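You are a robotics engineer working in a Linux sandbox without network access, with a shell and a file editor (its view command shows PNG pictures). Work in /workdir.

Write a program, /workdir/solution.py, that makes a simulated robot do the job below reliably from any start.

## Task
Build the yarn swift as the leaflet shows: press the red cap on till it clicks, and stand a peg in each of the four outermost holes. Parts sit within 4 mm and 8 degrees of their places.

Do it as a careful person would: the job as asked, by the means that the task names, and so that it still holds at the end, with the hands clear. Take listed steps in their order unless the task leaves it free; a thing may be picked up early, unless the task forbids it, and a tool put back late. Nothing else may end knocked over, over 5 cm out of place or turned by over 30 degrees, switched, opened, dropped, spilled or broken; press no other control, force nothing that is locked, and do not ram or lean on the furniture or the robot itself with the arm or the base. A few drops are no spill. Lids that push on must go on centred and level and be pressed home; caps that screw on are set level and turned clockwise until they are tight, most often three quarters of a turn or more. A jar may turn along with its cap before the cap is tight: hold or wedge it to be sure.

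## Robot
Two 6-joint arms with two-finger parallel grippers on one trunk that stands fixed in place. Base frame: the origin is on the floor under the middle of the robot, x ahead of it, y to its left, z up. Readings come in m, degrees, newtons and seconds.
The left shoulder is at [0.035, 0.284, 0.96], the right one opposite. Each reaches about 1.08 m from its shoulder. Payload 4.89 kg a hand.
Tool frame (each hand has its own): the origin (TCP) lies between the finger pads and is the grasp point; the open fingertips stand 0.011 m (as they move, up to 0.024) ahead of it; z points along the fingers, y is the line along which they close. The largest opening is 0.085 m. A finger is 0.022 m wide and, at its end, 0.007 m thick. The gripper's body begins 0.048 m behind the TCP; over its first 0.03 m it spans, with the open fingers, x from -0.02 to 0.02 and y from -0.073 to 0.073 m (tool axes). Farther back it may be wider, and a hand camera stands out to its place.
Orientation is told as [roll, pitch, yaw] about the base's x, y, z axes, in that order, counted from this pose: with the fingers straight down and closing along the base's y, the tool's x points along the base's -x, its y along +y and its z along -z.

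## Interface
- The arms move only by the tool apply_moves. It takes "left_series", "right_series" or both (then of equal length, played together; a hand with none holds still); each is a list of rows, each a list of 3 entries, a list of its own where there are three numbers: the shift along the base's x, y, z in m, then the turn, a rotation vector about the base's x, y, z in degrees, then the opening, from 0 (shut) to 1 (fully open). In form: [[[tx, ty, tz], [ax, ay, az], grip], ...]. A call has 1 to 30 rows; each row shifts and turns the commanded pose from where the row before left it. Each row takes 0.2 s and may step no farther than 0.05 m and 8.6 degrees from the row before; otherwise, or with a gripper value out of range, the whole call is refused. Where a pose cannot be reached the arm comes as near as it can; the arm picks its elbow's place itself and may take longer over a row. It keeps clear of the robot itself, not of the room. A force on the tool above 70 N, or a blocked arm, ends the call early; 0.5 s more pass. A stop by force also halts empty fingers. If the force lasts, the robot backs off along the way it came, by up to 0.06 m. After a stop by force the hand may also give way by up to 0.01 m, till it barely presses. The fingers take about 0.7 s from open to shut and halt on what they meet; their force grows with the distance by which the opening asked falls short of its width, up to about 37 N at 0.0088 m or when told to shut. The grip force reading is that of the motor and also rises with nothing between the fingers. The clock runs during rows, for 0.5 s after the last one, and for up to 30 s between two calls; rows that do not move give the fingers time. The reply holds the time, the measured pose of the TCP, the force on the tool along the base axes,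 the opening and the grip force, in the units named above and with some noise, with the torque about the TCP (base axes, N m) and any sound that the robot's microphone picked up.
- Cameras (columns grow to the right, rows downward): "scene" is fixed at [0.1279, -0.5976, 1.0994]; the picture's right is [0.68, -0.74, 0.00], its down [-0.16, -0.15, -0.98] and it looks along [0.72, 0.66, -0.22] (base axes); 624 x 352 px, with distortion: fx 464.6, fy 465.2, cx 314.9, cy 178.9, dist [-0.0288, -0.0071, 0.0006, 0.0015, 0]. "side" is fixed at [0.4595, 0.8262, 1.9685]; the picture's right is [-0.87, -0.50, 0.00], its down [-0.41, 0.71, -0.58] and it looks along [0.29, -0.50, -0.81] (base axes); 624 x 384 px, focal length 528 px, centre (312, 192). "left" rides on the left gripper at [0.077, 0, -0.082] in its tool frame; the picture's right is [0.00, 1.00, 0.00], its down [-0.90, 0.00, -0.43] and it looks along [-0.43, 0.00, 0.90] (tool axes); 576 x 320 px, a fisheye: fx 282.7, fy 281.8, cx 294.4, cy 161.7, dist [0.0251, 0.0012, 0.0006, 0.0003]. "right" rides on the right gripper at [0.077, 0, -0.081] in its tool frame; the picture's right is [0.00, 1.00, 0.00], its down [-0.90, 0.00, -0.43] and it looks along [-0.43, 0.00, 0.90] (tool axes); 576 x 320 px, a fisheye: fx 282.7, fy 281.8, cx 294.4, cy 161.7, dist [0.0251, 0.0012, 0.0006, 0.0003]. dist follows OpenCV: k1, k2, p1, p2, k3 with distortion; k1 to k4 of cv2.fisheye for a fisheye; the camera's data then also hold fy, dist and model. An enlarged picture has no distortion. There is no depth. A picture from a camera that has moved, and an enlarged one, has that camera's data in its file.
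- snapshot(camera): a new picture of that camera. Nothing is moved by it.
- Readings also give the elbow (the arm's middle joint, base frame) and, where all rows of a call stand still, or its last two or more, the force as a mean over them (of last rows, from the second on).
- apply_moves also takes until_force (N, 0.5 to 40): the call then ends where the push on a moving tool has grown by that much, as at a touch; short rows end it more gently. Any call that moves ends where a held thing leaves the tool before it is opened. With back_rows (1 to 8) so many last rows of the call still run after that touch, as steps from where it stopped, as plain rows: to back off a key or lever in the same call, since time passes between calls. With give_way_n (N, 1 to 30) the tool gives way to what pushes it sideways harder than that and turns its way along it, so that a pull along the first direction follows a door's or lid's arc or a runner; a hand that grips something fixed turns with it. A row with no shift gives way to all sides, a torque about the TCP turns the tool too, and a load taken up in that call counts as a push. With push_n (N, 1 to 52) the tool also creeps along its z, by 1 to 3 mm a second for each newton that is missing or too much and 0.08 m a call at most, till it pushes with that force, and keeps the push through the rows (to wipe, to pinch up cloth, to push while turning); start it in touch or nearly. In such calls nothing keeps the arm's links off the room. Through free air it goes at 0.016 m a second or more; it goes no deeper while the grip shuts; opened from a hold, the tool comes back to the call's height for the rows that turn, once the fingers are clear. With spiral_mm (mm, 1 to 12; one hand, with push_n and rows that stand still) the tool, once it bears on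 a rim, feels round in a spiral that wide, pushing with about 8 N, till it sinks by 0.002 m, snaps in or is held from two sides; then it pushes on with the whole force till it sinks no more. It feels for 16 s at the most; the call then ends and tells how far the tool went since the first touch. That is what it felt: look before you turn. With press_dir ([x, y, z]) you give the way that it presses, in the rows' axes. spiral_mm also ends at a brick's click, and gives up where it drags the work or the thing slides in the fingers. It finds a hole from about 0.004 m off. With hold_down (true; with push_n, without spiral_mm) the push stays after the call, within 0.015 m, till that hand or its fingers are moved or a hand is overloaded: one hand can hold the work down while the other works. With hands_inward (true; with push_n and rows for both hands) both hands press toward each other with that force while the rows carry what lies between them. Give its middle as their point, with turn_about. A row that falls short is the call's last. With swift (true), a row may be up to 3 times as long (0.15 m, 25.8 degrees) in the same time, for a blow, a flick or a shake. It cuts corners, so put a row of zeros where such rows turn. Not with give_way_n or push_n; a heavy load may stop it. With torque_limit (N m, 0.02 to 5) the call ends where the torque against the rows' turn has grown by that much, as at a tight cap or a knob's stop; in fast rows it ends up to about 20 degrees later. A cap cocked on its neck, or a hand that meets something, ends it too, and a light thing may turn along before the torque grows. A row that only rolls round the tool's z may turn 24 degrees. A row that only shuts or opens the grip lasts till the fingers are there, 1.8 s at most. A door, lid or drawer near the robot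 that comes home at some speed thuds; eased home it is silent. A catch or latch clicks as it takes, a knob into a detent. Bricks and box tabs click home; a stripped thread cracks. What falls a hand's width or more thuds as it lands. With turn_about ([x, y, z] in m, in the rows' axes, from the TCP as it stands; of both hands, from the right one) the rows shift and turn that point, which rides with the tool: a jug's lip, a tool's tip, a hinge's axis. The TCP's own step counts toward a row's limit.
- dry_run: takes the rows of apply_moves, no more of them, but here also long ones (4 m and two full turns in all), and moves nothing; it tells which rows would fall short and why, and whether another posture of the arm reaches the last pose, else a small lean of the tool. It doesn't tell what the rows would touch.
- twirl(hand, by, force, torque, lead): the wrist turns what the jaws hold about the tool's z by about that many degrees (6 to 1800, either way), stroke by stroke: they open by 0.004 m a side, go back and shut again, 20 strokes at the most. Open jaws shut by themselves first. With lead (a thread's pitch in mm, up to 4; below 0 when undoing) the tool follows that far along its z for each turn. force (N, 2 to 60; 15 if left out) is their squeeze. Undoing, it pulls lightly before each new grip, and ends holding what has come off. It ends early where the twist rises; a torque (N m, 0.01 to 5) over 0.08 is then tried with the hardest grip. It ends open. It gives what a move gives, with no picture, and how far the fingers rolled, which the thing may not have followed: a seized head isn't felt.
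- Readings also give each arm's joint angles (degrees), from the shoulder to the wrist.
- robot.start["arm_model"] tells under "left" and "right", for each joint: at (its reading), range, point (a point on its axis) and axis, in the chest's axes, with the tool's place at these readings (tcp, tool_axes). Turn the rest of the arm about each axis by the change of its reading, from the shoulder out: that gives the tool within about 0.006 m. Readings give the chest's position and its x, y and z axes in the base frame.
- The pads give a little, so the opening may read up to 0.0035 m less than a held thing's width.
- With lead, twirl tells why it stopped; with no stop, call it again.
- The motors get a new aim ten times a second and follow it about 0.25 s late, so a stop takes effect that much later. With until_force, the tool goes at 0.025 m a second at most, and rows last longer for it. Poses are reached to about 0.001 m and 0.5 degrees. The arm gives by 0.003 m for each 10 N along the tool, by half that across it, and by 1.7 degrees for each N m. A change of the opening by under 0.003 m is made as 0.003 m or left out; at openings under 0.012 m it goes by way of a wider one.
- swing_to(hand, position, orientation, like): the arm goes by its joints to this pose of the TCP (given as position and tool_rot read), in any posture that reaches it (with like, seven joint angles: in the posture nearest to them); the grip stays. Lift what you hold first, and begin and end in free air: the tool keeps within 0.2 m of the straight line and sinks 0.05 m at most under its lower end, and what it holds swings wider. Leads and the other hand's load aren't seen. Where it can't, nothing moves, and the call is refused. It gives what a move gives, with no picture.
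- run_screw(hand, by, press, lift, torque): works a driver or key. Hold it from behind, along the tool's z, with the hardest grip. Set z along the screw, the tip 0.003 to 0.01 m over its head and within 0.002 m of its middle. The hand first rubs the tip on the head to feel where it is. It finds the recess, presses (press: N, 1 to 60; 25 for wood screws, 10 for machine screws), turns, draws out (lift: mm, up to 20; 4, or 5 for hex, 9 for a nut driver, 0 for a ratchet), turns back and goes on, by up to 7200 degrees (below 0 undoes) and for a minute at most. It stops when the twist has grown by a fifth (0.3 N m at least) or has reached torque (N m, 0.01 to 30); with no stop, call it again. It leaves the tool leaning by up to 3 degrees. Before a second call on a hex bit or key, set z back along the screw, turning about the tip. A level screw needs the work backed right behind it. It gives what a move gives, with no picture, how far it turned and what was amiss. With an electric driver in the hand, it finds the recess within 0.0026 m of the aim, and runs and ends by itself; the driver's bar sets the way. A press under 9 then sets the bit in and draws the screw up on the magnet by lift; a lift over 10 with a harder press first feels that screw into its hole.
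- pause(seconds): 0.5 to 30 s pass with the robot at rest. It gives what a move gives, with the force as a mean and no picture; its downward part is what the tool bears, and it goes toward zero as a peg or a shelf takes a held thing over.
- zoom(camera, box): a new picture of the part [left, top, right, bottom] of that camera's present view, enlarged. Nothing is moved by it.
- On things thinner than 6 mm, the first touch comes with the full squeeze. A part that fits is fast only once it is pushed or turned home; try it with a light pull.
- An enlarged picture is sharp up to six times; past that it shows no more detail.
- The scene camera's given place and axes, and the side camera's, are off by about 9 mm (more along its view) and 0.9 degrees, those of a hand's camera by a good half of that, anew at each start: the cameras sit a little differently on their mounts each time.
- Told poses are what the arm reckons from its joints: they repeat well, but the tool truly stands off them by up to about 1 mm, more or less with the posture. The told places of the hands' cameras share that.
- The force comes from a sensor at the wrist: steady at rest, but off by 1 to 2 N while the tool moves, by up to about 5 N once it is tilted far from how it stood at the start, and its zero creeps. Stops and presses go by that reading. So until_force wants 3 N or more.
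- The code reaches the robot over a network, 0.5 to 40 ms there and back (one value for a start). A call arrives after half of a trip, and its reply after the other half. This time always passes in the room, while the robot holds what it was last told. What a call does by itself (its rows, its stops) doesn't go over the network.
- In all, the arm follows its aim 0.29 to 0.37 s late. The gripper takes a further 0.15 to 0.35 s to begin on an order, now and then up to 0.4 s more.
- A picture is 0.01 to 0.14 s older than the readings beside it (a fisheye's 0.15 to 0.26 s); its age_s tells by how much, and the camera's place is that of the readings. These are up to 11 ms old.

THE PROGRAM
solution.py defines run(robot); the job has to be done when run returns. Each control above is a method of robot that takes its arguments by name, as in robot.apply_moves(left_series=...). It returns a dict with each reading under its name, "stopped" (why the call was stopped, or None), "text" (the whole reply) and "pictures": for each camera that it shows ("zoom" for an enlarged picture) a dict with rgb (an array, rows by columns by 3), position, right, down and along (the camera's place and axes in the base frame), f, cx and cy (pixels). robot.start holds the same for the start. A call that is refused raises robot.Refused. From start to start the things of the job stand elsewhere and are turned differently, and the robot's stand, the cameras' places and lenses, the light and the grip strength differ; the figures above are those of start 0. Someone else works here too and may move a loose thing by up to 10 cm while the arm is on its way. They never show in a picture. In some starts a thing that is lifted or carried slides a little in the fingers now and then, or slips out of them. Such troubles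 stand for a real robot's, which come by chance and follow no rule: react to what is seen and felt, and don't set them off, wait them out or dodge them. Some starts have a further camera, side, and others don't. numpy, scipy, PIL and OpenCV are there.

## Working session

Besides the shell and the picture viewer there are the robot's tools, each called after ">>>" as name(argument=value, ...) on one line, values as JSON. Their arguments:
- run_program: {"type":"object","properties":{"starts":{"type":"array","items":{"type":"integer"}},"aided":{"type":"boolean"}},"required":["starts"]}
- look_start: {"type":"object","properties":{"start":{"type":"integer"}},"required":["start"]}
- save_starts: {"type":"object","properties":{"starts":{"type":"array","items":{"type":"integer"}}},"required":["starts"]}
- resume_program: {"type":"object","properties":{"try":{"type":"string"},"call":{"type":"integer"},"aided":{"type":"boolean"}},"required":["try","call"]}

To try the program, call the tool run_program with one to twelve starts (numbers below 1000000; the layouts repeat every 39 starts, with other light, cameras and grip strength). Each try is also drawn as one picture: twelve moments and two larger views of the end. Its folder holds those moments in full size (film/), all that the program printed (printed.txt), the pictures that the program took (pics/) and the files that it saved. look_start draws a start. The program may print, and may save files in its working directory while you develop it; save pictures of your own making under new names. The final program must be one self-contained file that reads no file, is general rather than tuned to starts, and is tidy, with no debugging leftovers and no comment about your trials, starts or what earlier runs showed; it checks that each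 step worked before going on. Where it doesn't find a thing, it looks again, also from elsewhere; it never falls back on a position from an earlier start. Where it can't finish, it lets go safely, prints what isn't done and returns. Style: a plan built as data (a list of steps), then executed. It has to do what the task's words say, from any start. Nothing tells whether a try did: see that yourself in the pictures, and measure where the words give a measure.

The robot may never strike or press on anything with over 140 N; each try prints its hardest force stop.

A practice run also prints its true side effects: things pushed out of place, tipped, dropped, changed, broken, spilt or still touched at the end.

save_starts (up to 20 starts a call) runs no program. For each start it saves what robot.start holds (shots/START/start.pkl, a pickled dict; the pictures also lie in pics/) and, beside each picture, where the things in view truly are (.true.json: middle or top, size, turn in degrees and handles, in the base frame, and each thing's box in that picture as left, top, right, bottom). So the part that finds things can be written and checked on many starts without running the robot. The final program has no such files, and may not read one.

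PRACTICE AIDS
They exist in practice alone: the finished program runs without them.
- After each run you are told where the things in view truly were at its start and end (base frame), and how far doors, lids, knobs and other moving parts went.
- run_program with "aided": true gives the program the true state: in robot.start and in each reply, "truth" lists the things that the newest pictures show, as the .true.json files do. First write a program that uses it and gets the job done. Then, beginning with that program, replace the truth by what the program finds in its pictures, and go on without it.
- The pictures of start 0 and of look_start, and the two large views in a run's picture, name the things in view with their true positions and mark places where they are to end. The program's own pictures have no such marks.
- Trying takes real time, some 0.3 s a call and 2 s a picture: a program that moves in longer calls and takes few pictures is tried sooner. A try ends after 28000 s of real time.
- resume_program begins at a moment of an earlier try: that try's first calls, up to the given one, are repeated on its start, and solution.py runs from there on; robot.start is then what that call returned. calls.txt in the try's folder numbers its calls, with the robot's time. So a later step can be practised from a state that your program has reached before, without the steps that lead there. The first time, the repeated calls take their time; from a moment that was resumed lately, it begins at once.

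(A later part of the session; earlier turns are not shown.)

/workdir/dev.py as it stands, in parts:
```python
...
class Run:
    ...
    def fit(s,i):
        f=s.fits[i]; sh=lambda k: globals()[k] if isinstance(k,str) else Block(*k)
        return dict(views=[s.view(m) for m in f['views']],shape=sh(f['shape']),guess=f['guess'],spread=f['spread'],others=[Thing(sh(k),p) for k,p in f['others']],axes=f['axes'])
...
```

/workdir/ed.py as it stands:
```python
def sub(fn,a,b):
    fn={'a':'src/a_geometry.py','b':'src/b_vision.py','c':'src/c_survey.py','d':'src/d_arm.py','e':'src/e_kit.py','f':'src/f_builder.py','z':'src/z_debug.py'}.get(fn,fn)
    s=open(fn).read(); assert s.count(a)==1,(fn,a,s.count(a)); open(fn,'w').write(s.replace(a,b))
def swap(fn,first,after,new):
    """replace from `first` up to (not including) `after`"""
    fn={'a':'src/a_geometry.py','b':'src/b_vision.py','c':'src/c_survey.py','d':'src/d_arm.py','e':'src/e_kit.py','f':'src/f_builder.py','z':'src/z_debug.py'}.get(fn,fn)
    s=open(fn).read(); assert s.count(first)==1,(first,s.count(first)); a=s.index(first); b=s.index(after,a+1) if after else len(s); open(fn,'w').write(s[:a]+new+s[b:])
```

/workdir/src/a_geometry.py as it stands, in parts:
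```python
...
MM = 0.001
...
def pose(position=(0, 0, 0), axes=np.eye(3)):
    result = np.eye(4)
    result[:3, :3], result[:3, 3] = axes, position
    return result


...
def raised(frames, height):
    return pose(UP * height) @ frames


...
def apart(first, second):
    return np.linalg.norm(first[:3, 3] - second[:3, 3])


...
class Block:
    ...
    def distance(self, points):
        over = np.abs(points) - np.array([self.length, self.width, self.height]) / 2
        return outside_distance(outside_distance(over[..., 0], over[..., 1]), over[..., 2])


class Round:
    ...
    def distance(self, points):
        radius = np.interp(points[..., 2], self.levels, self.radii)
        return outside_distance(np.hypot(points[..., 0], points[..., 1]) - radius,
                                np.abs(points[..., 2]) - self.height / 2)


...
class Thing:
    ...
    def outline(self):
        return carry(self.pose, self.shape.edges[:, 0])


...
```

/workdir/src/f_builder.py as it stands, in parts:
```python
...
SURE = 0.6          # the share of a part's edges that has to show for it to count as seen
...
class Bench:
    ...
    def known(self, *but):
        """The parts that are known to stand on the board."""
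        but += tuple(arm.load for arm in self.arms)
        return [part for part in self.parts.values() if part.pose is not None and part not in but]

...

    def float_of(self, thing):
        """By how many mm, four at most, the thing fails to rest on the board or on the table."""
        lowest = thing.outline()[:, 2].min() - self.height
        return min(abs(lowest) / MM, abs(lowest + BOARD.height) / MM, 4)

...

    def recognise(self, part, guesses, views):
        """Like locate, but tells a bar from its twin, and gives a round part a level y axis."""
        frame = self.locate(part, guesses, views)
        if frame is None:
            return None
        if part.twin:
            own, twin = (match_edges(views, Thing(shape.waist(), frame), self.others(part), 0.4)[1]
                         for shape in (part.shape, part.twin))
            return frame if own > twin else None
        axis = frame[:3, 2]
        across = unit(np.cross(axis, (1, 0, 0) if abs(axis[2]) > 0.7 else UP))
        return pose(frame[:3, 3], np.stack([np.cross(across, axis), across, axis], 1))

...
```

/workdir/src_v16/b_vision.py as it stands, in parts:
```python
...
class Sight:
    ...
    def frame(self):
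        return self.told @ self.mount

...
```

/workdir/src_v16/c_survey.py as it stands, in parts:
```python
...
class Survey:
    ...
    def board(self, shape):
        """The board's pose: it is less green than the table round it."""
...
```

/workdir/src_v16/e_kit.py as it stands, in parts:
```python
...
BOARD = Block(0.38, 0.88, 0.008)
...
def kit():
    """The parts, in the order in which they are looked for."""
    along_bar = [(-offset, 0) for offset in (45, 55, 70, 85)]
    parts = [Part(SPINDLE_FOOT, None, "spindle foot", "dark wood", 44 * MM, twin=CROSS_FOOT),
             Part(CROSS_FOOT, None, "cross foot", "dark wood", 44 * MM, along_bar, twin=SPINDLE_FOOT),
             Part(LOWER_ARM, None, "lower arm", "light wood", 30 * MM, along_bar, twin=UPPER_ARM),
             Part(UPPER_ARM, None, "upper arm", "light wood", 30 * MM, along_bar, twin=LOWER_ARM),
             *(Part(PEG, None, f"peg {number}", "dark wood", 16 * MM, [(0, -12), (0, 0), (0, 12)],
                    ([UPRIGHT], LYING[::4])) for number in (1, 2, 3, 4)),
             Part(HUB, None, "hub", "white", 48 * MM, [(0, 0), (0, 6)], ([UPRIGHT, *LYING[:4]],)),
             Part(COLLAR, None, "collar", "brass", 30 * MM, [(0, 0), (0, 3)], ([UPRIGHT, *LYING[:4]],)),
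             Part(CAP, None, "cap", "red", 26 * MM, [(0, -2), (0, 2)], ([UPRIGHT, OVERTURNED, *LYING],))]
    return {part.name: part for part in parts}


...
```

>>> run_program(starts=[45,43,47,49,50,52], aided=true)

```text
start 45: the program ran to its end; ended at 689 s after 302 calls; force stops 0; side effects: none; picture: runs/017_start45/film.png
truly, at the start (base frame, m): cross foot middle [0.737, 0.23, 0.762], turned -17.0 degrees; swift hub middle [0.898, -0.135, 0.764], turned 59.0 degrees; brass collar middle [0.764, -0.34, 0.757], turned 123.0 degrees; swift arm middle [0.85, 0.363, 0.768], turned 0.0 degrees; swift arm middle [0.85, 0.427, 0.768], turned 0.0 degrees; yarn peg middle [0.825, -0.18, 0.803], turned -90.0 degrees; yarn peg middle [0.825, -0.23, 0.803], turned -90.0 degrees; yarn peg middle [0.825, -0.28, 0.803], turned -90.0 degrees; yarn peg middle [0.825, -0.33, 0.803], turned -90.0 degrees; spindle cap middle [0.652, -0.299, 0.76], turned 93.0 degrees
truly, at the end (base frame, m): cross foot middle [0.835, 0.045, 0.763], turned 45.0 degrees; swift hub middle [0.835, 0.046, 0.792], turned 88.0 degrees; brass collar middle [0.835, 0.045, 0.833], turned 80.0 degrees; swift arm middle [0.835, 0.046, 0.816], turned -46.0 degrees; swift arm middle [0.835, 0.046, 0.816], turned 46.0 degrees; yarn peg middle [0.94, 0.154, 0.861], turned -71.0 degrees; yarn peg middle [0.731, -0.063, 0.861], turned -74.0 degrees; yarn peg middle [0.73, 0.153, 0.861], turned -74.0 degrees; yarn peg middle [0.941, -0.062, 0.861], turned -89.0 degrees; spindle cap middle [0.835, 0.045, 0.853], turned 123.0 degrees
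The yarn swift is built.

start 43: the program ran to its end; ended at 770 s after 342 calls; force stops 0; side effects: none; picture: runs/017_start43/film.png
truly, at the start (base frame, m): cross foot middle [0.875, 0.285, 0.763], turned 0.0 degrees; swift hub middle [0.824, -0.288, 0.764], turned -7.0 degrees; brass collar middle [0.717, 0.026, 0.757], turned -111.0 degrees; swift arm middle [0.9, 0.363, 0.768], turned 0.0 degrees; swift arm middle [0.9, 0.427, 0.768], turned 0.0 degrees; yarn peg middle [0.875, -0.18, 0.803], turned -90.0 degrees; yarn peg middle [0.875, -0.23, 0.803], turned -90.0 degrees; yarn peg middle [0.875, -0.28, 0.803], turned -90.0 degrees; yarn peg middle [0.875, -0.33, 0.803], turned -90.0 degrees; spindle cap middle [0.997, -0.095, 0.76], turned -156.0 degrees; spindle foot middle [0.885, 0.045, 0.802], turned -45.0 degrees; yarn swift project board middle [0.89, 0.045, 0.753], turned -90.0 degrees
truly, at the end (base frame, m): cross foot middle [0.885, 0.045, 0.763], turned 45.0 degrees; swift hub middle [0.884, 0.045, 0.792], turned -11.0 degrees; brass collar middle [0.885, 0.045, 0.833], turned 161.0 degrees; swift arm middle [0.884, 0.046, 0.816], turned -45.0 degrees; swift arm middle [0.884, 0.046, 0.816], turned 44.0 degrees; yarn peg middle [0.992, 0.151, 0.861], turned -79.0 degrees; yarn peg middle [0.776, -0.059, 0.861], turned -76.0 degrees; yarn peg middle [0.777, 0.151, 0.861], turned -73.0 degrees; yarn peg middle [0.99, -0.06, 0.861], turned -87.0 degrees; spindle cap middle [0.885, 0.045, 0.853], turned 174.0 degrees
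slide the hub on: the hub is not where it was
The yarn swift is built.

start 47: the program ran to its end; ended at 1227 s after 548 calls; force stops 0; side effects: none; picture: runs/017_start47/film.png
truly, at the start (base frame, m): cross foot middle [0.756, 0.207, 0.762], turned -176.0 degrees; swift hub middle [0.891, -0.182, 0.764], turned 38.0 degrees; brass collar middle [0.663, -0.279, 0.757], turned 90.0 degrees; swift arm middle [0.85, 0.313, 0.768], turned 0.0 degrees; swift arm middle [0.85, 0.377, 0.768], turned 0.0 degrees; yarn peg middle [0.825, -0.23, 0.803], turned -90.0 degrees; yarn peg middle [0.825, -0.28, 0.803], turned -90.0 degrees; yarn peg middle [0.825, -0.33, 0.803], turned -90.0 degrees; yarn peg middle [0.825, -0.38, 0.803], turned -90.0 degrees; spindle cap middle [0.779, -0.186, 0.76], turned 78.0 degrees; spindle foot middle [0.835, -0.005, 0.802], turned -45.0 degrees; yarn swift project board middle [0.84, -0.005, 0.753], turned -90.0 degrees
truly, at the end (base frame, m): cross foot middle [0.835, -0.004, 0.763], turned -135.0 degrees; swift hub middle [0.835, -0.004, 0.792], turned 74.0 degrees; brass collar middle [0.835, -0.004, 0.833], turned 49.0 degrees; swift arm middle [0.835, -0.003, 0.816], turned -45.0 degrees; swift arm middle [0.835, -0.004, 0.816], turned 46.0 degrees; yarn peg middle [0.909, -0.118, 0.758], turned -117.0 degrees; yarn peg middle [0.94, -0.11, 0.861], turned -53.0 degrees; yarn peg middle [0.729, 0.103, 0.861], turned -60.0 degrees; yarn peg middle [0.939, 0.104, 0.861], turned -77.0 degrees; spindle cap middle [0.835, -0.004, 0.853], turned 78.0 degrees
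slide the hub on: the hub is not where it was
lay the first arm on, notch up: the lower arm left the fingers
stand peg 1: the peg 1 left the fingers
stand peg 4: there is no way to grip the peg 1
stand peg 4: there is no way to grip the peg 1
stand peg 4: there is no way to grip the peg 1
stand peg 4: there is no way to grip the peg 1
stand peg 4: there is no way to grip the peg 1
stand peg 4: there is no way to grip the peg 1
stand peg 4: there is no way to grip the peg 1
stand peg 4: there is no way to grip the peg 1
Not done: stand peg 4; look over the finished swift; take the hands away

start 49: the program ran to its end; ended at 696 s after 300 calls; force stops 0; side effects: none; picture: runs/017_start49/film.png
truly, at the start (base frame, m): cross foot middle [0.871, 0.233, 0.763], turned 162.0 degrees; swift hub middle [0.766, -0.136, 0.764], turned 61.0 degrees; brass collar middle [0.686, -0.082, 0.757], turned -178.0 degrees; swift arm middle [0.85, 0.363, 0.768], turned 0.0 degrees; swift arm middle [0.85, 0.427, 0.768], turned 0.0 degrees; yarn peg middle [0.825, -0.18, 0.803], turned -90.0 degrees; yarn peg middle [0.825, -0.23, 0.803], turned -90.0 degrees; yarn peg middle [0.825, -0.28, 0.803], turned -90.0 degrees; yarn peg middle [0.825, -0.33, 0.803], turned -90.0 degrees; spindle cap middle [0.929, -0.264, 0.76], turned -123.0 degrees
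truly, at the end (base frame, m): cross foot middle [0.835, 0.045, 0.763], turned -135.0 degrees; swift hub middle [0.836, 0.045, 0.792], turned 76.0 degrees; brass collar middle [0.836, 0.045, 0.833], turned -106.0 degrees; swift arm middle [0.835, 0.046, 0.816], turned -46.0 degrees; swift arm middle [0.836, 0.045, 0.816], turned 43.0 degrees; yarn peg middle [0.946, 0.148, 0.861], turned -60.0 degrees; yarn peg middle [0.725, -0.056, 0.861], turned -77.0 degrees; yarn peg middle [0.731, 0.154, 0.861], turned -74.0 degrees; yarn peg middle [0.939, -0.062, 0.861], turned -88.0 degrees; spindle cap middle [0.835, 0.045, 0.853], turned -153.0 degrees
The yarn swift is built.

start 50: the program ran to its end; ended at 728 s after 311 calls; force stops 0; side effects: none; picture: runs/017_start50/film.png
truly, at the start (base frame, m): cross foot middle [0.906, 0.249, 0.763], turned -1.0 degrees; swift hub middle [0.884, -0.355, 0.764], turned -65.0 degrees; brass collar middle [0.923, -0.263, 0.757], turned -128.0 degrees; swift arm middle [0.85, 0.363, 0.768], turned 0.0 degrees; swift arm middle [0.85, 0.427, 0.768], turned 0.0 degrees; yarn peg middle [0.825, -0.18, 0.803], turned -90.0 degrees; yarn peg middle [0.825, -0.23, 0.803], turned -90.0 degrees; yarn peg middle [0.825, -0.28, 0.803], turned -90.0 degrees; yarn peg middle [0.825, -0.33, 0.803], turned -90.0 degrees; spindle cap middle [0.909, -0.204, 0.76], turned 125.0 degrees; spindle foot middle [0.835, 0.045, 0.802], turned -45.0 degrees
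truly, at the end (base frame, m): cross foot middle [0.835, 0.045, 0.763], turned 45.0 degrees; swift hub middle [0.836, 0.046, 0.792], turned -36.0 degrees; brass collar middle [0.835, 0.045, 0.833], turned -111.0 degrees; swift arm middle [0.835, 0.046, 0.816], turned -45.0 degrees; swift arm middle [0.835, 0.046, 0.816], turned 46.0 degrees; yarn peg middle [0.94, 0.154, 0.861], turned -78.0 degrees; yarn peg middle [0.731, -0.062, 0.861], turned -74.0 degrees; yarn peg middle [0.73, 0.153, 0.861], turned -74.0 degrees; yarn peg middle [0.94, -0.061, 0.861], turned -86.0 degrees; spindle cap middle [0.835, 0.045, 0.853], turned -161.0 degrees
The yarn swift is built.

start 52: the program ran to its end; ended at 709 s after 306 calls; force stops 0; side effects: none; picture: runs/017_start52/film.png
truly, at the start (base frame, m): cross foot middle [0.802, 0.161, 0.762], turned -9.0 degrees; swift hub middle [0.965, -0.346, 0.764], turned -4.0 degrees; brass collar middle [0.867, -0.432, 0.757], turned -159.0 degrees; swift arm middle [0.9, 0.313, 0.768], turned 0.0 degrees; swift arm middle [0.9, 0.377, 0.768], turned 0.0 degrees; yarn peg middle [0.875, -0.23, 0.803], turned -90.0 degrees; yarn peg middle [0.875, -0.28, 0.803], turned -90.0 degrees; yarn peg middle [0.875, -0.33, 0.803], turned -90.0 degrees; yarn peg middle [0.875, -0.38, 0.803], turned -90.0 degrees; spindle cap middle [0.811, -0.16, 0.76], turned -80.0 degrees; spindle foot middle [0.885, -0.005, 0.802], turned -45.0 degrees; yarn swift project board middle [0.89, -0.005, 0.753], turned -90.0 degrees
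truly, at the end (base frame, m): cross foot middle [0.885, -0.005, 0.763], turned 45.0 degrees; swift hub middle [0.886, -0.005, 0.792], turned -16.0 degrees; brass collar middle [0.885, -0.005, 0.833], turned 110.0 degrees; swift arm middle [0.886, -0.005, 0.816], turned -45.0 degrees; swift arm middle [0.886, -0.005, 0.816], turned 46.0 degrees; yarn peg middle [0.99, 0.103, 0.861], turned -70.0 degrees; yarn peg middle [0.991, -0.112, 0.861], turned -63.0 degrees; yarn peg middle [0.78, 0.102, 0.861], turned -49.0 degrees; yarn peg middle [0.782, -0.114, 0.861], turned -74.0 degrees; spindle cap middle [0.885, -0.005, 0.853], turned -66.0 degrees
The yarn swift is built.
```

View /workdir/runs/017_start47/film.png

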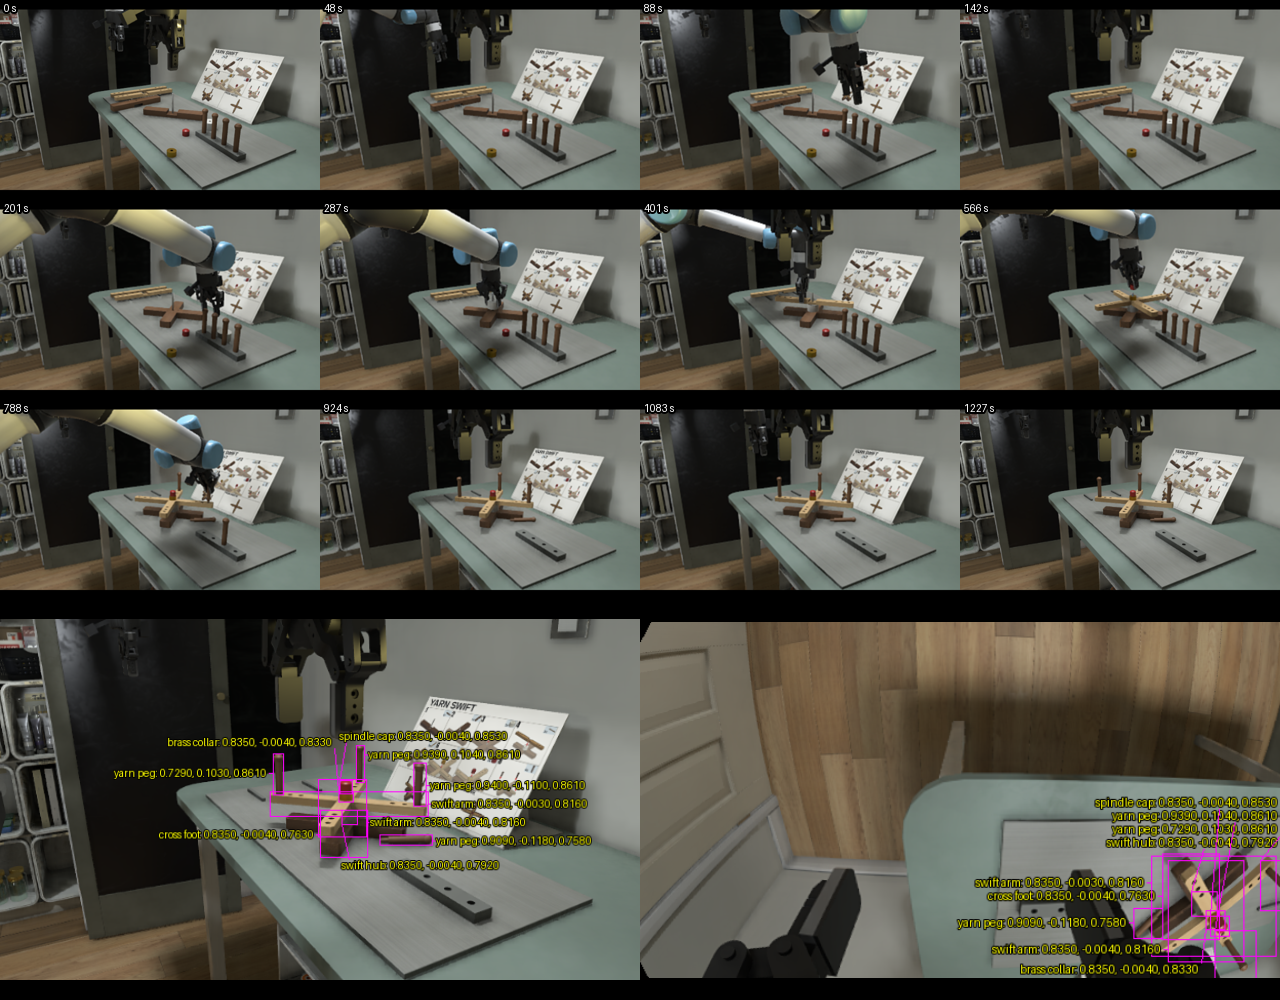

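```bash
cd /workdir && grep -E "SWING|TRANSFER|!!|FIND|RECOVER|END|^real" runs/017_start47/debug.txt | cut -c1-200 | head -90; for s in 43 45 49 50 52; do grep -A14 SWING runs/017_start$s/debug.txt | grep -E "SWING|move" | cut -c1-210; done
```

```text
[  19.2 #14] FIND spindle foot
[  28.2 #18] FIND cross foot
[  41.2 #23] FIND lower arm
[  55.6 #31] FIND peg 1
[  67.7 #36] FIND peg 2
[  74.6 #40] FIND peg 3
[  88.5 #48] FIND peg 4
[ 102.5 #56] FIND hub
[ 109.7 #60] FIND collar
[ 120.9 #64] FIND cap
[ 131.2 #68] TRANSFER cross foot left cost 4.3 pick [708.78 204.2  776.11] y4 l11 seat [835.16  -4.81 762.26] real 194
[ 183.2 #88] TRANSFER hub right cost 2.5 pick [ 889.43 -181.89  776.74] y-0 l10 seat [834.84  -3.98 792.22] real 252
[ 206.7 #100]   !! confirm the hub is not where it was
[ 206.7 #100]   !! pick the hub is not where it was
[ 206.7 #100]   !! transfer the hub is not where it was
[ 206.7 #100] RECOVER False
[ 215.9 #105] FIND hub
[ 249.6 #125] TRANSFER hub right cost 2.8 pick [ 872.25 -278.12  775.55] y-0 l10 seat [835.23  -4.61 791.45] real 329
[ 293.6 #144] TRANSFER lower arm left cost 4.4 pick [804.68 313.   787.42] y0 l-0 seat [835.17  -4.89 815.11] real 380
[ 322.5 #156]   !! place the lower arm left the fingers
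[ 322.5 #156]   !! transfer the lower arm left the fingers
[ 322.5 #156] RECOVER False
[ 335.6 #163] FIND lower arm
[ 364.3 #182] TRANSFER lower arm left cost 4.5 pick [793.14 316.66 787.1 ] y-1 l-0 seat [835.01  -4.41 816.05] real 468
[ 405.1 #201] TRANSFER upper arm left cost 5.2 pick [805.45 377.44 786.54] y0 l0 seat [835.06  -4.3  816.44] real 521
[ 452.9 #220] SWING_ROTOR 45
[ 486.9 #235] TRANSFER collar right cost 4.3 pick [ 663.77 -278.45  775.74] y-0 l0 seat [834.66  -3.41 833.63] real 659
[ 539.7 #254] TRANSFER cap right cost 3.8 pick [ 776.64 -186.32  776.77] y15 l10 seat [835.62  -3.9  856.85] real 729
[ 587.7 #280] SWING_ROTOR -44.433381779460376
[ 634.7 #296] TRANSFER peg 1 left cost 2.2 pick [ 822.45 -226.52  809.87] y-45 l30 seat [937.57 106.89 860.91] real 875
[ 670.7 #307]   !! place the peg 1 left the fingers
[ 670.7 #307]   !! transfer the peg 1 left the fingers
[ 670.7 #307] RECOVER False
[ 679.9 #313] FIND peg 1
[ 711.4 #332] TRANSFER peg 4 right cost 2.8 pick [ 819.31 -381.8   809.93] y15 l40 seat [937.29 107.37 861.27] real 976
[ 757.3 #350] TRANSFER peg 2 right cost 1.9 pick [ 821.51 -278.62  809.66] y-15 l30 seat [ 940.37 -109.21  860.5 ] real 1029
[ 795.5 #367] TRANSFER peg 3 right cost 1.9 pick [ 821.37 -329.58  809.75] y0 l30 seat [728.88 103.29 860.15] real 1080
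[ 833.3 #384] RECOVER False
[ 852.5 #388] FIND peg 1
[ 884.3 #407] RECOVER False
[ 906.6 #412] FIND peg 1
[ 937.4 #430] RECOVER True
[ 960.5 #435] FIND peg 1
[ 991.3 #453] RECOVER False
[1012.4 #458] FIND peg 1
[1043.1 #476] RECOVER False
[1067.6 #481] FIND peg 1
[1098.2 #499] RECOVER True
[1120.2 #504] FIND peg 1
[1150.7 #522] RECOVER False
[1175.0 #527] FIND peg 1
[1205.6 #545] RECOVER False
[1226.8 #548] END spindle foot False [835.39  -3.76 761.99] yaw -45.0 tilt 0.0
[1226.8 #548] END cross foot True [836.05  -3.97 761.91] yaw 44.9 tilt 0.2
[1226.8 #548] END lower arm True [835.16  -3.32 815.02] yaw -45.3 tilt 0.0
[1226.8 #548] END upper arm True [835.09  -3.45 814.8 ] yaw 46.6 tilt 0.0
[1226.8 #548] END peg 1 False None
[1226.8 #548] END peg 2 True [ 940.21 -110.01  860.19] yaw 30.1 tilt 0.3
[1226.8 #548] END peg 3 True [729.64 102.94 860.39] yaw 29.9 tilt 0.3
[1226.8 #548] END peg 4 True [938.   105.36 860.13] yaw 16.5 tilt 0.4
[1226.8 #548] END hub True [835.76  -3.85 791.87] yaw 30.0 tilt 0.1
[1226.8 #548] END collar True [834.65  -3.89 832.13] yaw 0.1 tilt 0.1
[1226.8 #548] END cap True [835.35  -3.65 853.42] yaw -0.1 tilt 0.2
[ 385.1 #177] SWING_ROTOR 45
[ 401.4 #183]    move left 14 {'until_force': 6} [852.7  78.2 833.6] F [-0.3, 0.1, 1.3] T [-0.01, -0.04, 0.0] w 0.044 []
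[ 403.4 #184]    move left 1 {} [852.8  78.4 833.7] F [0.1, 0.7, 1.4] T [-0.11, 0.01, -0.02] w 0.03 []
[ 408.6 #185]    move left 23 {'until_force': 8} [839.5  46.9 833.4] F [0.3, 1.1, 1.0] T [-0.13, -0.03, 0.0] w 0.03 []
[ 409.9 #186]    move left 1 {} [839.4  46.9 833.4] F [-0.5, 1.2, 1.1] T [-0.16, -0.05, -0.02] w 0.044 []
[ 513.2 #236] SWING_ROTOR -41.69240299961399
[ 538.8 #243]    move left 14 {'until_force': 6} [840.   47.8 835.4] F [0.7, 0.3, 0.8] T [-0.03, 0.09, 0.01] w 0.044 []
[ 540.2 #244]    move left 1 {} [840.   47.8 835.6] F [0.8, 0.1, 1.2] T [0.0, 0.08, 0.01] w 0.03 []
[ 545.1 #245]    move left 21 {'until_force': 8} [852.6  77.5 835.6] F [0.5, -1.3, 3.8] T [-0.06, 0.02, -0.01] w 0.03 []
[ 546.4 #246]    move left 1 {} [852.6  77.1 834.6] F [0.2, 0.5, 0.6] T [-0.05, 0.02, 0.0] w 0.044 []
[ 304.0 #139] SWING_ROTOR 30
[ 320.8 #145]    move left 14 {'until_force': 6} [802.4  76.9 833.5] F [-0.5, 0.2, 0.8] T [-0.02, -0.06, 0.0] w 0.0439 []
[ 322.6 #146]    move left 1 {} [802.5  76.9 833.7] F [-0.2, 0.1, 2.3] T [-0.04, -0.1, 0.0] w 0.0299 []
[ 326.4 #147]    move left 16 {'until_force': 8} [791.1  57.  833.8] F [0.0, 1.7, 3.3] T [-0.01, -0.12, 0.01] w 0.0299 []
[ 327.6 #148]    move left 1 {} [791.   57.1 832.4] F [-0.6, 0.2, 0.0] T [-0.01, -0.09, -0.03] w 0.0439 []
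[ 439.9 #200] SWING_ROTOR -30.068063774538828
[ 452.6 #205]    move left 1 {} [862.  199.8 884.7] F [-3.6, -0.7, 1.4] T [0.2, -0.44, 0.25] w 0.0439 []
[ 460.1 #207]    move left 14 {'until_force': 6} [792.4  57.8 834.4] F [-0.5, 0.3, 0.7] T [-0.03, -0.06, 0.01] w 0.0439 []
[ 461.9 #208]    move left 1 {} [791.5  57.1 834.3] F [0.1, 0.7, 1.0] T [-0.04, -0.07, 0.0] w 0.0299 []
[ 465.7 #209]    move left 16 {'until_force': 8} [803.5  77.6 834.6] F [-1.8, -1.6, 0.5] T [-0.03, -0.05, -0.07] w 0.0299 []
[ 467.0 #210]    move left 1 {} [803.6  77.7 834.6] F [-0.9, 0.3, 0.5] T [-0.04, -0.12, 0.0] w 0.0443 []
[ 294.9 #135] SWING_ROTOR -30
[ 313.6 #141]    move left 14 {'until_force': 6} [804.1  77.  834.7] F [-0.3, 0.1, -0.1] T [-0.02, -0.02, 0.0] w 0.0443 []
[ 315.8 #142]    move left 1 {} [804.   77.  834.6] F [-0.5, -0.4, 0.5] T [0.03, -0.04, -0.01] w 0.0301 []
[ 319.8 #143]    move left 16 {'until_force': 8} [824.   88.8 834.4] F [-2.2, -0.8, 0.3] T [-0.04, -0.17, -0.05] w 0.0301 []
[ 321.1 #144]    move left 1 {} [824.   88.9 834.4] F [-0.7, 0.5, -0.1] T [-0.07, -0.09, 0.0] w 0.0443 []
[ 424.8 #194] SWING_ROTOR 30.354953420096898
[ 450.2 #201]    move left 13 {'until_force': 6} [825.   89.3 835. ] F [-0.4, 0.0, -0.5] T [0.0, -0.07, 0.02] w 0.0443 []
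[ 452.2 #202]    move left 1 {} [824.7  89.1 835.2] F [-2.1, -0.6, -0.8] T [-0.06, -0.07, -0.06] w 0.0301 []
[ 456.1 #203]    move left 16 {'until_force': 8} [803.9  77.2 834.9] F [-0.6, -1.4, 2.0] T [0.01, -0.07, -0.09] w 0.0301 []
[ 457.4 #204]    move left 1 {} [804.2  78.3 834. ] F [-0.6, 0.1, 0.0] T [0.0, -0.09, 0.0] w 0.0443 []
[ 325.1 #145] SWING_ROTOR 30
[ 341.9 #151]    move left 13 {'until_force': 6} [803.1  78.4 832.8] F [0.2, -0.2, -0.6] T [0.04, 0.01, 0.01] w 0.0445 []
[ 344.1 #152]    move left 1 {} [802.8  78.1 832.8] F [0.3, -1.3, -0.5] T [0.01, 0.15, -0.07] w 0.03 []
[ 348.0 #153]    move left 16 {'until_force': 8} [791.7  57.7 832.9] F [0.0, -3.0, 0.3] T [0.04, 0.16, -0.12] w 0.03 []
[ 349.5 #154]    move left 1 {} [791.9  58.1 832.8] F [0.8, -0.4, 0.4] T [0.06, 0.1, -0.01] w 0.0445 []
[ 462.8 #205] SWING_ROTOR -30.13677774372448
[ 487.8 #212]    move left 13 {'until_force': 6} [792.3  57.9 832.9] F [0.0, -0.7, -0.2] T [0.09, -0.02, 0.01] w 0.0445 []
[ 489.3 #213]    move left 1 {} [792.1  57.5 833. ] F [-1.0, -2.0, -0.4] T [0.05, -0.09, -0.05] w 0.03 []
[ 493.2 #214]    move left 16 {'until_force': 8} [803.3  78.3 833. ] F [-1.2, -2.2, -0.4] T [0.12, 0.15, -0.07] w 0.03 []
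[ 494.5 #215]    move left 1 {} [803.6  78.5 833.1] F [0.4, -0.7, -0.4] T [0.09, 0.04, 0.0] w 0.0445 []
[ 305.5 #136] SWING_ROTOR 45
[ 324.7 #142]    move left 13 {'until_force': 6} [851.8  27.6 836.5] F [0.1, 0.4, 0.6] T [-0.04, 0.01, -0.01] w 0.044 []
[ 326.7 #143]    move left 1 {} [851.5  27.7 836.3] F [0.3, 0.4, 0.8] T [-0.05, 0.05, -0.02] w 0.03 []
[ 332.0 #144]    move left 23 {'until_force': 8} [837.1  -6.  836.2] F [0.0, 0.7, -0.4] T [-0.17, 0.01, -0.05] w 0.03 []
[ 333.4 #145]    move left 1 {} [837.1  -6.  836.2] F [0.3, 1.0, -0.5] T [-0.15, 0.03, -0.02] w 0.044 []
[ 447.7 #197] SWING_ROTOR -44.50682747739219
[ 459.7 #202]    move left 1 {} [820.8 103.1 918. ] F [0.5, 0.3, 0.9] T [0.03, 0.08, -0.05] w 0.044 []
[ 466.2 #204]    move left 13 {'until_force': 6} [837.   -5.3 836.6] F [0.2, 0.7, -0.2] T [-0.11, 0.01, -0.02] w 0.044 []
[ 467.7 #205]    move left 1 {} [836.9  -5.3 836.7] F [-0.1, 0.3, 0.2] T [-0.09, 0.03, -0.02] w 0.03 []
[ 473.1 #206]    move left 23 {'until_force': 8} [851.2  27.9 836.7] F [0.8, 0.1, 0.4] T [0.03, 0.01, 0.03] w 0.03 []
[ 474.4 #207]    move left 1 {} [851.1  28.  836.7] F [0.3, 0.0, 0.2] T [-0.01, 0.03, -0.01] w 0.044 []
```

```bash
cd /workdir && grep -H -E "left the fingers|not where it was|has moved" runs/0{09,1}*/printed.txt | sed 's#runs/##; s#/printed.txt##' | cut -c1-120; grep -A60 "TRANSFER peg 1" runs/017_start47/debug.txt | sed -e 's/  */ /g' | cut -c1-220 | sed -n 8,50p
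```

```text
011_start0:stand the third peg: the peg 4 is not where it was
011_start1:slot the second arm into it: the upper arm left the fingers
011_start1:slot the second arm into it: the upper arm left the fingers
011_start1:slot the second arm into it: the upper arm is not where it was
011_start4:stand the first peg: the peg 2 is not where it was
011_start4:stand the first peg: the spindle foot is not where it was
011_start4:stand the first peg: the spindle foot is not where it was
011_start5:lay the first arm on, notch up: the lower arm left the fingers
011_start5:slot the second arm into it: the upper arm left the fingers
011_start7:lay the first arm on, notch up: the lower arm left the fingers
012_start12:slot the cross foot into the spindle foot: the cross foot left the fingers
012_start13:slide the hub on: the hub is not where it was
012_start18:slot the cross foot into the spindle foot: the cross foot is not where it was
016_start39:slide the hub on: the hub left the fingers
016_start43:lay the first arm on, notch up: the lower arm left the fingers
016_start46:lay the first arm on, notch up: the lower arm left the fingers
016_start51:set the cap on: the cap is not where it was
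016_start55:lay the first arm on, notch up: the lower arm left the fingers
017_start43:slide the hub on: the hub is not where it was
017_start47:slide the hub on: the hub is not where it was
017_start47:lay the first arm on, notch up: the lower arm left the fingers
017_start47:stand peg 1: the peg 1 left the fingers
[ 660.8 #302] CONFIRM peg 1
[ 660.8 #303] fit105 PEG [303] sup 0.94 [ 825.01 -230.3 803.13] yaw -0.0 tilt 0.2 d [-0.61 -0.61 1.09] [ 0.09 -0.17 -0. ] | yarn peg err [ 0.01 -0.3 0.13] yaw -90.0 tilt 0 0.3s
[ 665.1 #304] move left 17 {'until_force': 6} [ 821.8 -226.7 811. ] F [1.2, -0.7, 1.7] T [0.16, 0.3, 0.04] w 0.0304 []
[ 666.4 #305] move left 1 {} [ 821.8 -226.7 810.9] F [0.9, -0.3, 1.6] T [0.11, 0.26, 0.04] w 0.016 []
[ 668.4 #306] PLACE 
[ 670.7 #307] move left 19 {} [864.1 -98. 922.7] F [0.9, -0.8, 0.7] T [0.15, 0.2, 0.07] w 0.0 ['heard: thud', 'stopped in row 8 (left hand): the held thing left the tool; the commanded pose is now the measured one']
[ 670.7 #307] !! place the peg 1 left the fingers
[ 670.7 #307] !! transfer the peg 1 left the fingers
[ 670.7 #307] RECOVER False
[ 672.0 #308] move left 1 {} [864.1 -97.9 922.9] F [1.1, -0.9, 1.3] T [0.16, 0.24, 0.04] w 0.0141 []
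[ 673.6 #309] FOLLOW_UP peg 1 [937.29 107.37 861.27] yaw 46.9 tilt 0.0
[ 679.9 #313] fit106 PEG [311, 313] sup 0.12 [935.25 101.35 861.88] yaw 46.6 tilt 12.4 d [-5.78 -2.63 0.61] [ 2.38 -12.21 -0. ] | spindle cap err [100.25 105.35 8.88] yaw 78.0 tilt 0 1.6s
[ 679.9 #313] fit107 PEG [311, 313] sup 0.08 [936.8 107.01 876.47] yaw 46.9 tilt 1.2 d [-0.59 0.11 -0.8 ] [ 0.54 1.13 -0. ] | spindle cap err [101.8 111.01 23.47] yaw 78.0 tilt 0 0.6s
[ 679.9 #313] FIND peg 1
[ 679.9 #313] SURVEY 
[ 686.7 #315] move left 1 {} [ 640.5 80.5 1030. ] F [1.0, -0.5, 0.7] T [0.1, 0.17, 0.04] w 0.0848 []
[ 698.3 #323] move right 1 {} [ 640.3 -78.9 1029.8] F [-0.2, -0.5, 0.9] T [0.09, -0.05, 0.04] w 0.0851 []
[ 702.9 #328] FOLLOW_UP peg 1 [ 906. -121. 758.76] yaw -34.0 tilt 90.0
[ 711.4 #332] fit108 PEG [330, 332] sup 0.66 [ 912.84 -119.1 751.76] yaw -32.2 tilt 86.5 d [7. 5.4 4.61] [-3.65 -3.52 -0. ] | yarn peg err [ 3.84 -1.1 -6.24] yaw -117.0 tilt 88 1.0s
[ 711.4 #332] fit109 PEG [330, 332] sup 0.37 [ 924. -126.86 752.28] yaw -33.1 tilt 92.8 d [ 6.49 -5.21 -18.2 ] [-1.87 2.84 -0. ] | yarn peg err [15. -8.86 -5.72] yaw -117.0 tilt 88 1.0s
[ 711.4 #332] TRANSFER peg 4 right cost 2.8 pick [ 819.31 -381.8 809.93] y15 l40 seat [937.29 107.37 861.27] real 976
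[ 711.4 #332] MEASURE_SWIFT right
[ 723.5 #336] fit110 SPINDLE_FOOT [334, 336] sup 0.85 [834.34 -4.02 762.66] yaw -45.1 tilt 0.0 d [ 0.45 -1.03 -0.95] [ 0. -0.03 -0.2 ] | spindle foot err [-0.66 -0.02 -0.34] yaw -45.0 tilt 0 1.7s
[ 723.5 #336] fit111 LOWER_ARM [334, 336] sup 0.93 [834.42 -3.03 815.5 ] yaw -45.1 tilt 0.0 d [-0.01 0.22 -0.32] [0. 0.04 0.15] | swift arm err [-0.58 -0.03 -0.5 ] yaw -45.0 tilt 0 1.5s
[ 723.5 #336] fit112 UPPER_ARM [334, 336] sup 0.95 [834.91 -2.94 815. ] yaw 46.8 tilt 0.0 d [ 0.33 -0.35 -0. ] [-0. 0. 0.01] | swift arm err [-0.09 0.06 -1. ] yaw -45.0 tilt 0 1.5s
[ 723.5 #336] PICK 
[ 729.6 #337] move right 1 {} [675.2 -3.3 887.7] F [-1.7, -1.8, 0.0] T [0.21, -0.21, 0.22] w 0.0304 []
[ 732.9 #338] CONFIRM peg 4
[ 732.9 #339] fit113 PEG [339] sup 0.93 [ 825.52 -379.9 801.76] yaw 0.0 tilt 0.5 d [-0.59 0.06 0.3 ] [-0.03 0.23 0. ] | yarn peg err [ 0.52 0.1 -1.24] yaw -90.0 tilt 0 0.3s
[ 737.3 #340] move right 17 {'until_force': 6} [ 817.9 -381.6 810.2] F [-1.4, -2.3, 0.0] T [0.25, -0.16, 0.26] w 0.0304 []
[ 738.7 #341] move right 1 {} [ 817.9 -381.6 810. ] F [-1.5, -2.5, 0.3] T [0.26, -0.14, 0.27] w 0.0157 []
[ 740.7 #342] PLACE 
[ 747.3 #344] fit114 PEG [344] sup 0.88 [938.87 107.05 891.78] yaw 16.6 tilt 0.6 d [-1.35 -0.56 0.07] [-0.07 -0.49 0.05] | yarn peg err [ 0.87 0.05 -0.22] yaw -73.0 tilt 1 0.1s
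[ 747.3 #344] fit115 PEG [344] sup 0.89 [939.57 107.49 891.47] yaw 16.6 tilt 0.4 d [-1.78 -0.56 0.83] [-0.04 -0.15 0.04] | yarn peg err [ 1.57 0.49 -0.53] yaw -73.0 tilt 1 0.1s
[ 747.3 #344] fit116 UPPER_ARM [344] sup 0.92 [835.46 -2.97 814.86] yaw 46.8 tilt 0.0 d [ 0.35 -0.42 -0.14] [ 0.02 0. -0.02] | swift arm err [ 0.46 0.03 -1.14] yaw -45.0 tilt 0 0.1s
[ 749.2 #345] move right 4 {'until_force': 5} [931.5 102.8 888.2] F [-1.2, -3.3, -0.6] T [0.37, -0.16, 0.29] w 0.016 []
[ 749.2 #345] PLUG [930.96 102.59 867.55] y32 l40
[ 753.0 #346] move right 16 {'until_force': 3.5} [931.4 102.4 869.9] F [-1.0, -2.5, -0.5] T [0.3, -0.13, 0.23] w 0.016 []
[ 753.0 #346] -> plug True
[ 754.4 #347] move right 1 {} [931.4 102.5 870. ] F [-1.1, -2.3, 0.2] T [0.25, -0.12, 0.19] w 0.0304 []
[ 757.3 #349] CHECK_SEAT [938.14 106.37 859.86] yaw 46.8 tilt 0.0
[ 757.3 #349] CONFIRM peg 4
[ 757.3 #350] fit117 PEG [350] sup 0.93 [938.04 106.13 860.23] yaw 16.7 tilt 0.4 d [-0.58 0.09 -2.01] [-0.27 0.61 0. ] | yarn peg err [ 0.04 0.13 -0.77] yaw -72.0 tilt 0 0.2s
```

```bash
cd /workdir && cat show.py; python3 show.py 017_start47 108; grep -E "PEG .*tilt (8|9)[0-9]" runs/017_start47/debug.txt | sed -e 's/  */ /g' | cut -c1-200
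```

```text
exec(open('dev.py').read())
r=Run(sys.argv[1]); ims=[]
for i in sys.argv[2:]:
    if i.startswith('r'): ims+=[v.lens['rgb'] for v in r.fit(int(i[1:]))['views']]
    else: ims+=r.draw(int(i))
sheet(ims,'tmp/show.png',cols=min(3,len(ims)),s=0.8)
[ 711.4 #332] fit108 PEG [330, 332] sup 0.66 [ 912.84 -119.1 751.76] yaw -32.2 tilt 86.5 d [7. 5.4 4.61] [-3.65 -3.52 -0. ] | yarn peg err [ 3.84 -1.1 -6.24] yaw -117.0 tilt 88 1.0s
[ 711.4 #332] fit109 PEG [330, 332] sup 0.37 [ 924. -126.86 752.28] yaw -33.1 tilt 92.8 d [ 6.49 -5.21 -18.2 ] [-1.87 2.84 -0. ] | yarn peg err [15. -8.86 -5.72] yaw -117.0 tilt 88 1.0s
[ 884.3 #407] fit136 PEG [405, 407] sup 0.63 [ 913.05 -119.29 751.36] yaw -32.2 tilt 86.4 d [7.4 5.36 4.89] [-3.64 -3.56 -0. ] | yarn peg err [ 4.05 -1.29 -6.64] yaw -117.0 tilt 88 1.0s
[ 884.3 #407] fit137 PEG [405, 407] sup 0.42 [ 923.33 -127.31 754.54] yaw -31.6 tilt 92.0 d [ 4.22 -4.46 -17.9 ] [-4.88 2.02 -0. ] | yarn peg err [14.33 -9.31 -3.46] yaw -117.0 tilt 88 0.9s
[ 937.4 #430] fit140 PEG [428, 430] sup 0.72 [ 911.93 -119.07 752.55] yaw -32.1 tilt 86.9 d [6.22 4.92 3.83] [-3.77 -3.15 -0. ] | yarn peg err [ 2.93 -1.07 -5.45] yaw -117.0 tilt 88 1.4s
[ 937.4 #430] fit141 PEG [428, 430] sup 0.44 [ 909.96 -120. 753.92] yaw -32.4 tilt 92.9 d [ 4.84 -3.04 -2.72] [-3.26 2.91 0. ] | yarn peg err [ 0.96 -2. -4.08] yaw -117.0 tilt 88 1.0s
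[ 991.3 #453] fit144 PEG [451, 453] sup 0.92 [ 909.97 -117.81 756.88] yaw -31.9 tilt 87.8 d [1.89 4.86 1.5 ] [-4.18 -2.22 -0. ] | yarn peg err [ 0.97 0.19 -1.12] yaw -117.0 tilt 88 0.8s
[ 991.3 #453] fit145 PEG [451, 453] sup 0.51 [ 906.86 -118.36 759.58] yaw -32.0 tilt 92.8 d [-0.81 -2.67 0.77] [-3.92 2.78 -0. ] | yarn peg err [-2.14 -0.36 1.58] yaw -117.0 tilt 88 0.7s
[1043.1 #476] fit148 PEG [474, 476] sup 0.70 [ 912.06 -118.62 753.06] yaw -32.0 tilt 86.1 d [5.71 5.36 3.69] [-4.08 -3.9 0. ] | yarn peg err [ 3.06 -0.62 -4.94] yaw -117.0 tilt 88 0.8s
[1043.1 #476] fit149 PEG [474, 476] sup 0.38 [ 910.37 -119.43 752.42] yaw -32.0 tilt 91.1 d [ 6.35 -3.74 -2.75] [-4.07 1.13 0. ] | yarn peg err [ 1.37 -1.43 -5.58] yaw -117.0 tilt 88 0.8s
[1098.2 #499] fit152 PEG [497, 499] sup 0.67 [ 912.42 -119.04 751.88] yaw -32.1 tilt 86.3 d [6.88 5.21 4.23] [-3.84 -3.71 -0. ] | yarn peg err [ 3.42 -1.04 -6.12] yaw -117.0 tilt 88 0.9s
[1098.2 #499] fit153 PEG [497, 499] sup 0.43 [ 923.48 -127.33 754.44] yaw -31.5 tilt 92.1 d [ 4.33 -4.52 -18.03] [-4.94 2.13 -0. ] | yarn peg err [14.48 -9.33 -3.56] yaw -117.0 tilt 88 0.8s
[1150.7 #522] fit156 PEG [520, 522] sup 0.64 [ 913.26 -119.06 751.11] yaw -32.2 tilt 86.4 d [7.66 5.67 4.93] [-3.56 -3.6 -0. ] | yarn peg err [ 4.26 -1.06 -6.89] yaw -117.0 tilt 88 0.9s
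[1150.7 #522] fit157 PEG [520, 522] sup 0.46 [ 906.72 -117.25 758.39] yaw -32.9 tilt 94.5 d [ 0.37 -3.51 1.5 ] [-2.17 4.46 -0. ] | yarn peg err [-2.28 0.75 0.39] yaw -117.0 tilt 88 0.9s
[1205.6 #545] fit160 PEG [543, 545] sup 0.92 [ 909.82 -117.98 756.89] yaw -31.9 tilt 87.8 d [1.88 4.64 1.48] [-4.16 -2.19 -0. ] | yarn peg err [ 0.82 0.02 -1.11] yaw -117.0 tilt 88 1.1s
[1205.6 #545] fit161 PEG [543, 545] sup 0.39 [ 923. -127.1 754.91] yaw -31.6 tilt 92.5 d [ 3.86 -4.45 -17.51] [-4.76 2.54 -0. ] | yarn peg err [14. -9.1 -3.09] yaw -117.0 tilt 88 1.1s
```

View /workdir/tmp/show.png

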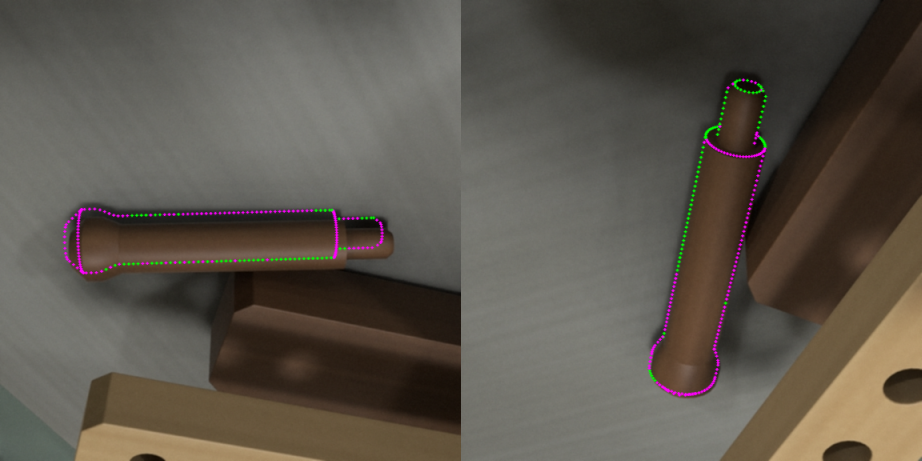

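```bash
cd /workdir && python3 - <<'E'
from ed import *
swap('f','    def float_of(self','    def recognise(self','''    def float_of(self, shape, frame):
        """How far a shape's lowest point is over the board, or beside the board over the table."""
        beside = self.board.distance(np.r_[frame[:2, 3], self.board.pose[2, 3]]) > 0
        return Thing(shape, frame).outline()[:, 2].min() - self.height + beside * BOARD.height

    def locate(self, part, guesses, views):
        """The pose near one of the guesses in which the views show the part's shape, if there is one."""
        def merit(found):
            return found.support - 0.03 * min(abs(self.float_of(part.shape, found.pose)) / MM, 4)

        spread = np.array((9, 6, 5, 1.5, 1.5, 2.5) if isinstance(part.shape, Bar) else (7, 7, 7, 9, 9, 0.1))
        others = self.others(part)
        best = max((fit(views, part.shape, guess, spread, others, guess[:3, :3]) for guess in guesses), key=merit)
        gap = self.float_of(part.shape, best.pose)
        if gap < -2.5 * MM or 3.5 * MM < gap < 7.5 * MM:
            resting = raised(best.pose, -gap)
            spread[:3] *= 1 - 0.85 * np.abs(resting[2, :3])
            best = max(best, fit(views, part.shape, resting, spread, others, resting[:3, :3]), key=merit)
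        taken = any(other.shape is part.shape and apart(other.pose, best.pose) < 0.012 for other in self.known(part))
        return best.pose if best.support > SURE and not taken else None

''')
sub('e','[(0, -12), (0, 0), (0, 12)]','[(0, z) for z in (-32, -22, -12, 0, 12, 20)]')
E
cat dev.py | sed -n 5,60p; cat t_loc.py
```

```text
    im=view.lens['rgb'].copy() if img is None else img
    rows,out=view.edges(thing,others)
    if len(rows):
        px,n=view.trace(thing.pose,rows)
        off,cl=view.nearest_edges(px,n,3)
        for p,o,c in zip(px,off,cl):
            col=(0,255,0) if c>0 and abs(o)<0.8+0.15*view.pixels_per_mm(thing.pose[:3,3]) else (255,0,255)
            cv2.circle(im,(int(p[0]*16),int(p[1]*16)),20,col,-1,cv2.LINE_AA,4)
    return im
def sheet(ims,fn,cols=4,s=0.8):
    ims=[cv2.resize(i,None,fx=s,fy=s,interpolation=cv2.INTER_AREA) for i in ims]
    h=max(i.shape[0] for i in ims); w=max(i.shape[1] for i in ims)
    M=np.zeros((h*((len(ims)+cols-1)//cols),w*cols,3),'u1')
    for k,i in enumerate(ims): M[k//cols*h:k//cols*h+i.shape[0],k%cols*w:k%cols*w+i.shape[1]]=i
    cv2.imwrite(fn,M[...,::-1])
def oldview(p,mounts):
    h=p['cam']; st=p['state']
    return View(p,mounts[h],pose(st[h+'_position'],Rotation.from_euler('xyz',st[h+'_tool_rot'],degrees=True).as_matrix()@FINGERS_DOWN),st[h+'_grip_width'],None)
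def show(T): return f"{T[:3,3]*1e3} yaw {heading(T[:3,0]):.2f} tilt {tilt(T):.2f}"
import os,json,re
from PIL import Image
class Run:
    """Rebuilds the views and fits of a dev run."""
    def __init__(s,d):
        s.d=d if '/' in d else 'runs/'+d; s.fits=pickle.load(open(s.d+'/fits.pkl','rb')); s.pics={}
        for f in sorted(glob.glob(s.d+'/pics/*.json')):
            if 'true' not in f: s.pics[f]=json.load(open(f))
    def view(s,m):
        L=m['lens']
        best=min(s.pics,key=lambda f:np.abs(np.array(s.pics[f]['position'])-L['position']).sum()*1e3+np.abs(np.array(s.pics[f]['along'])-L['along']).sum()*100+abs(s.pics[f]['f']-L['f'])+abs(s.pics[f]['cx']-L['cx'])+1e-4*abs(int(os.path.basename(f).split('_')[0])-L['n']))
        v=View(dict(L,rgb=np.array(Image.open(best[:-5]+'.png').convert('RGB'))),m['mount'].copy(),m['tool'],m['width'],m.get('load') and Thing(globals()[m['load'][0]],m['load'][1])); v.file=best; return v
    def fit(s,i):
        f=s.fits[i]; sh=lambda k: globals()[k] if isinstance(k,str) else Block(*k)
        return dict(views=[s.view(m) for m in f['views']],shape=sh(f['shape']),guess=f['guess'],spread=f['spread'],others=[Thing(sh(k),p) for k,p in f['others']],axes=f['axes'])
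    def draw(s,i):
        a=s.fit(i); return [draw(v,Thing(a['shape'],s.fits[i]['pose']),a['others']) for v in a['views']]
exec(open('dev.py').read())
# re-run the two-view locate fits of round parts; group by views
for d in sorted(glob.glob(f'runs/{sys.argv[2]}_*'))[int(sys.argv[1])::2]:
    r=Run(d); L=open(d+'/debug.txt').read(); G={}
    for i,f in enumerate(r.fits):
        if len(f['views'])==2 and f['spread'][0]==7 and f['shape'] in sys.argv[3:]: G.setdefault((f['shape'],f['views'][0]['lens']['n']),[]).append(i)
    for (sh,n),I in G.items():
        old=[r.fits[i]['support'] for i in I]; res=[]
        for i in I:
            if r.fits[i]['support']<.3: continue
            f=fit(**r.fit(i)); m=re.search(rf'fit{i} .* err \[([^\]]*)\] yaw \S+ tilt (\d+)',L); e=np.array(m[1].split(),float)+(f.pose-r.fits[i]['pose'])[:3,3]*1e3
            res.append((f.support,r.fits[i]['support'],tilt(f.pose),m[2],e,Thing(globals()[sh],f.pose).outline()[:,2].min()*1e3-749))
        res.sort(key=lambda x:-x[0])
        print(d[-2:],sh,' | '.join(f"{a:.2f}({b:.2f}) t{t:.0f}/{tt} {np.round(e,1)} low {lo:.1f}" for a,b,t,tt,e,lo in res[:2]))
```

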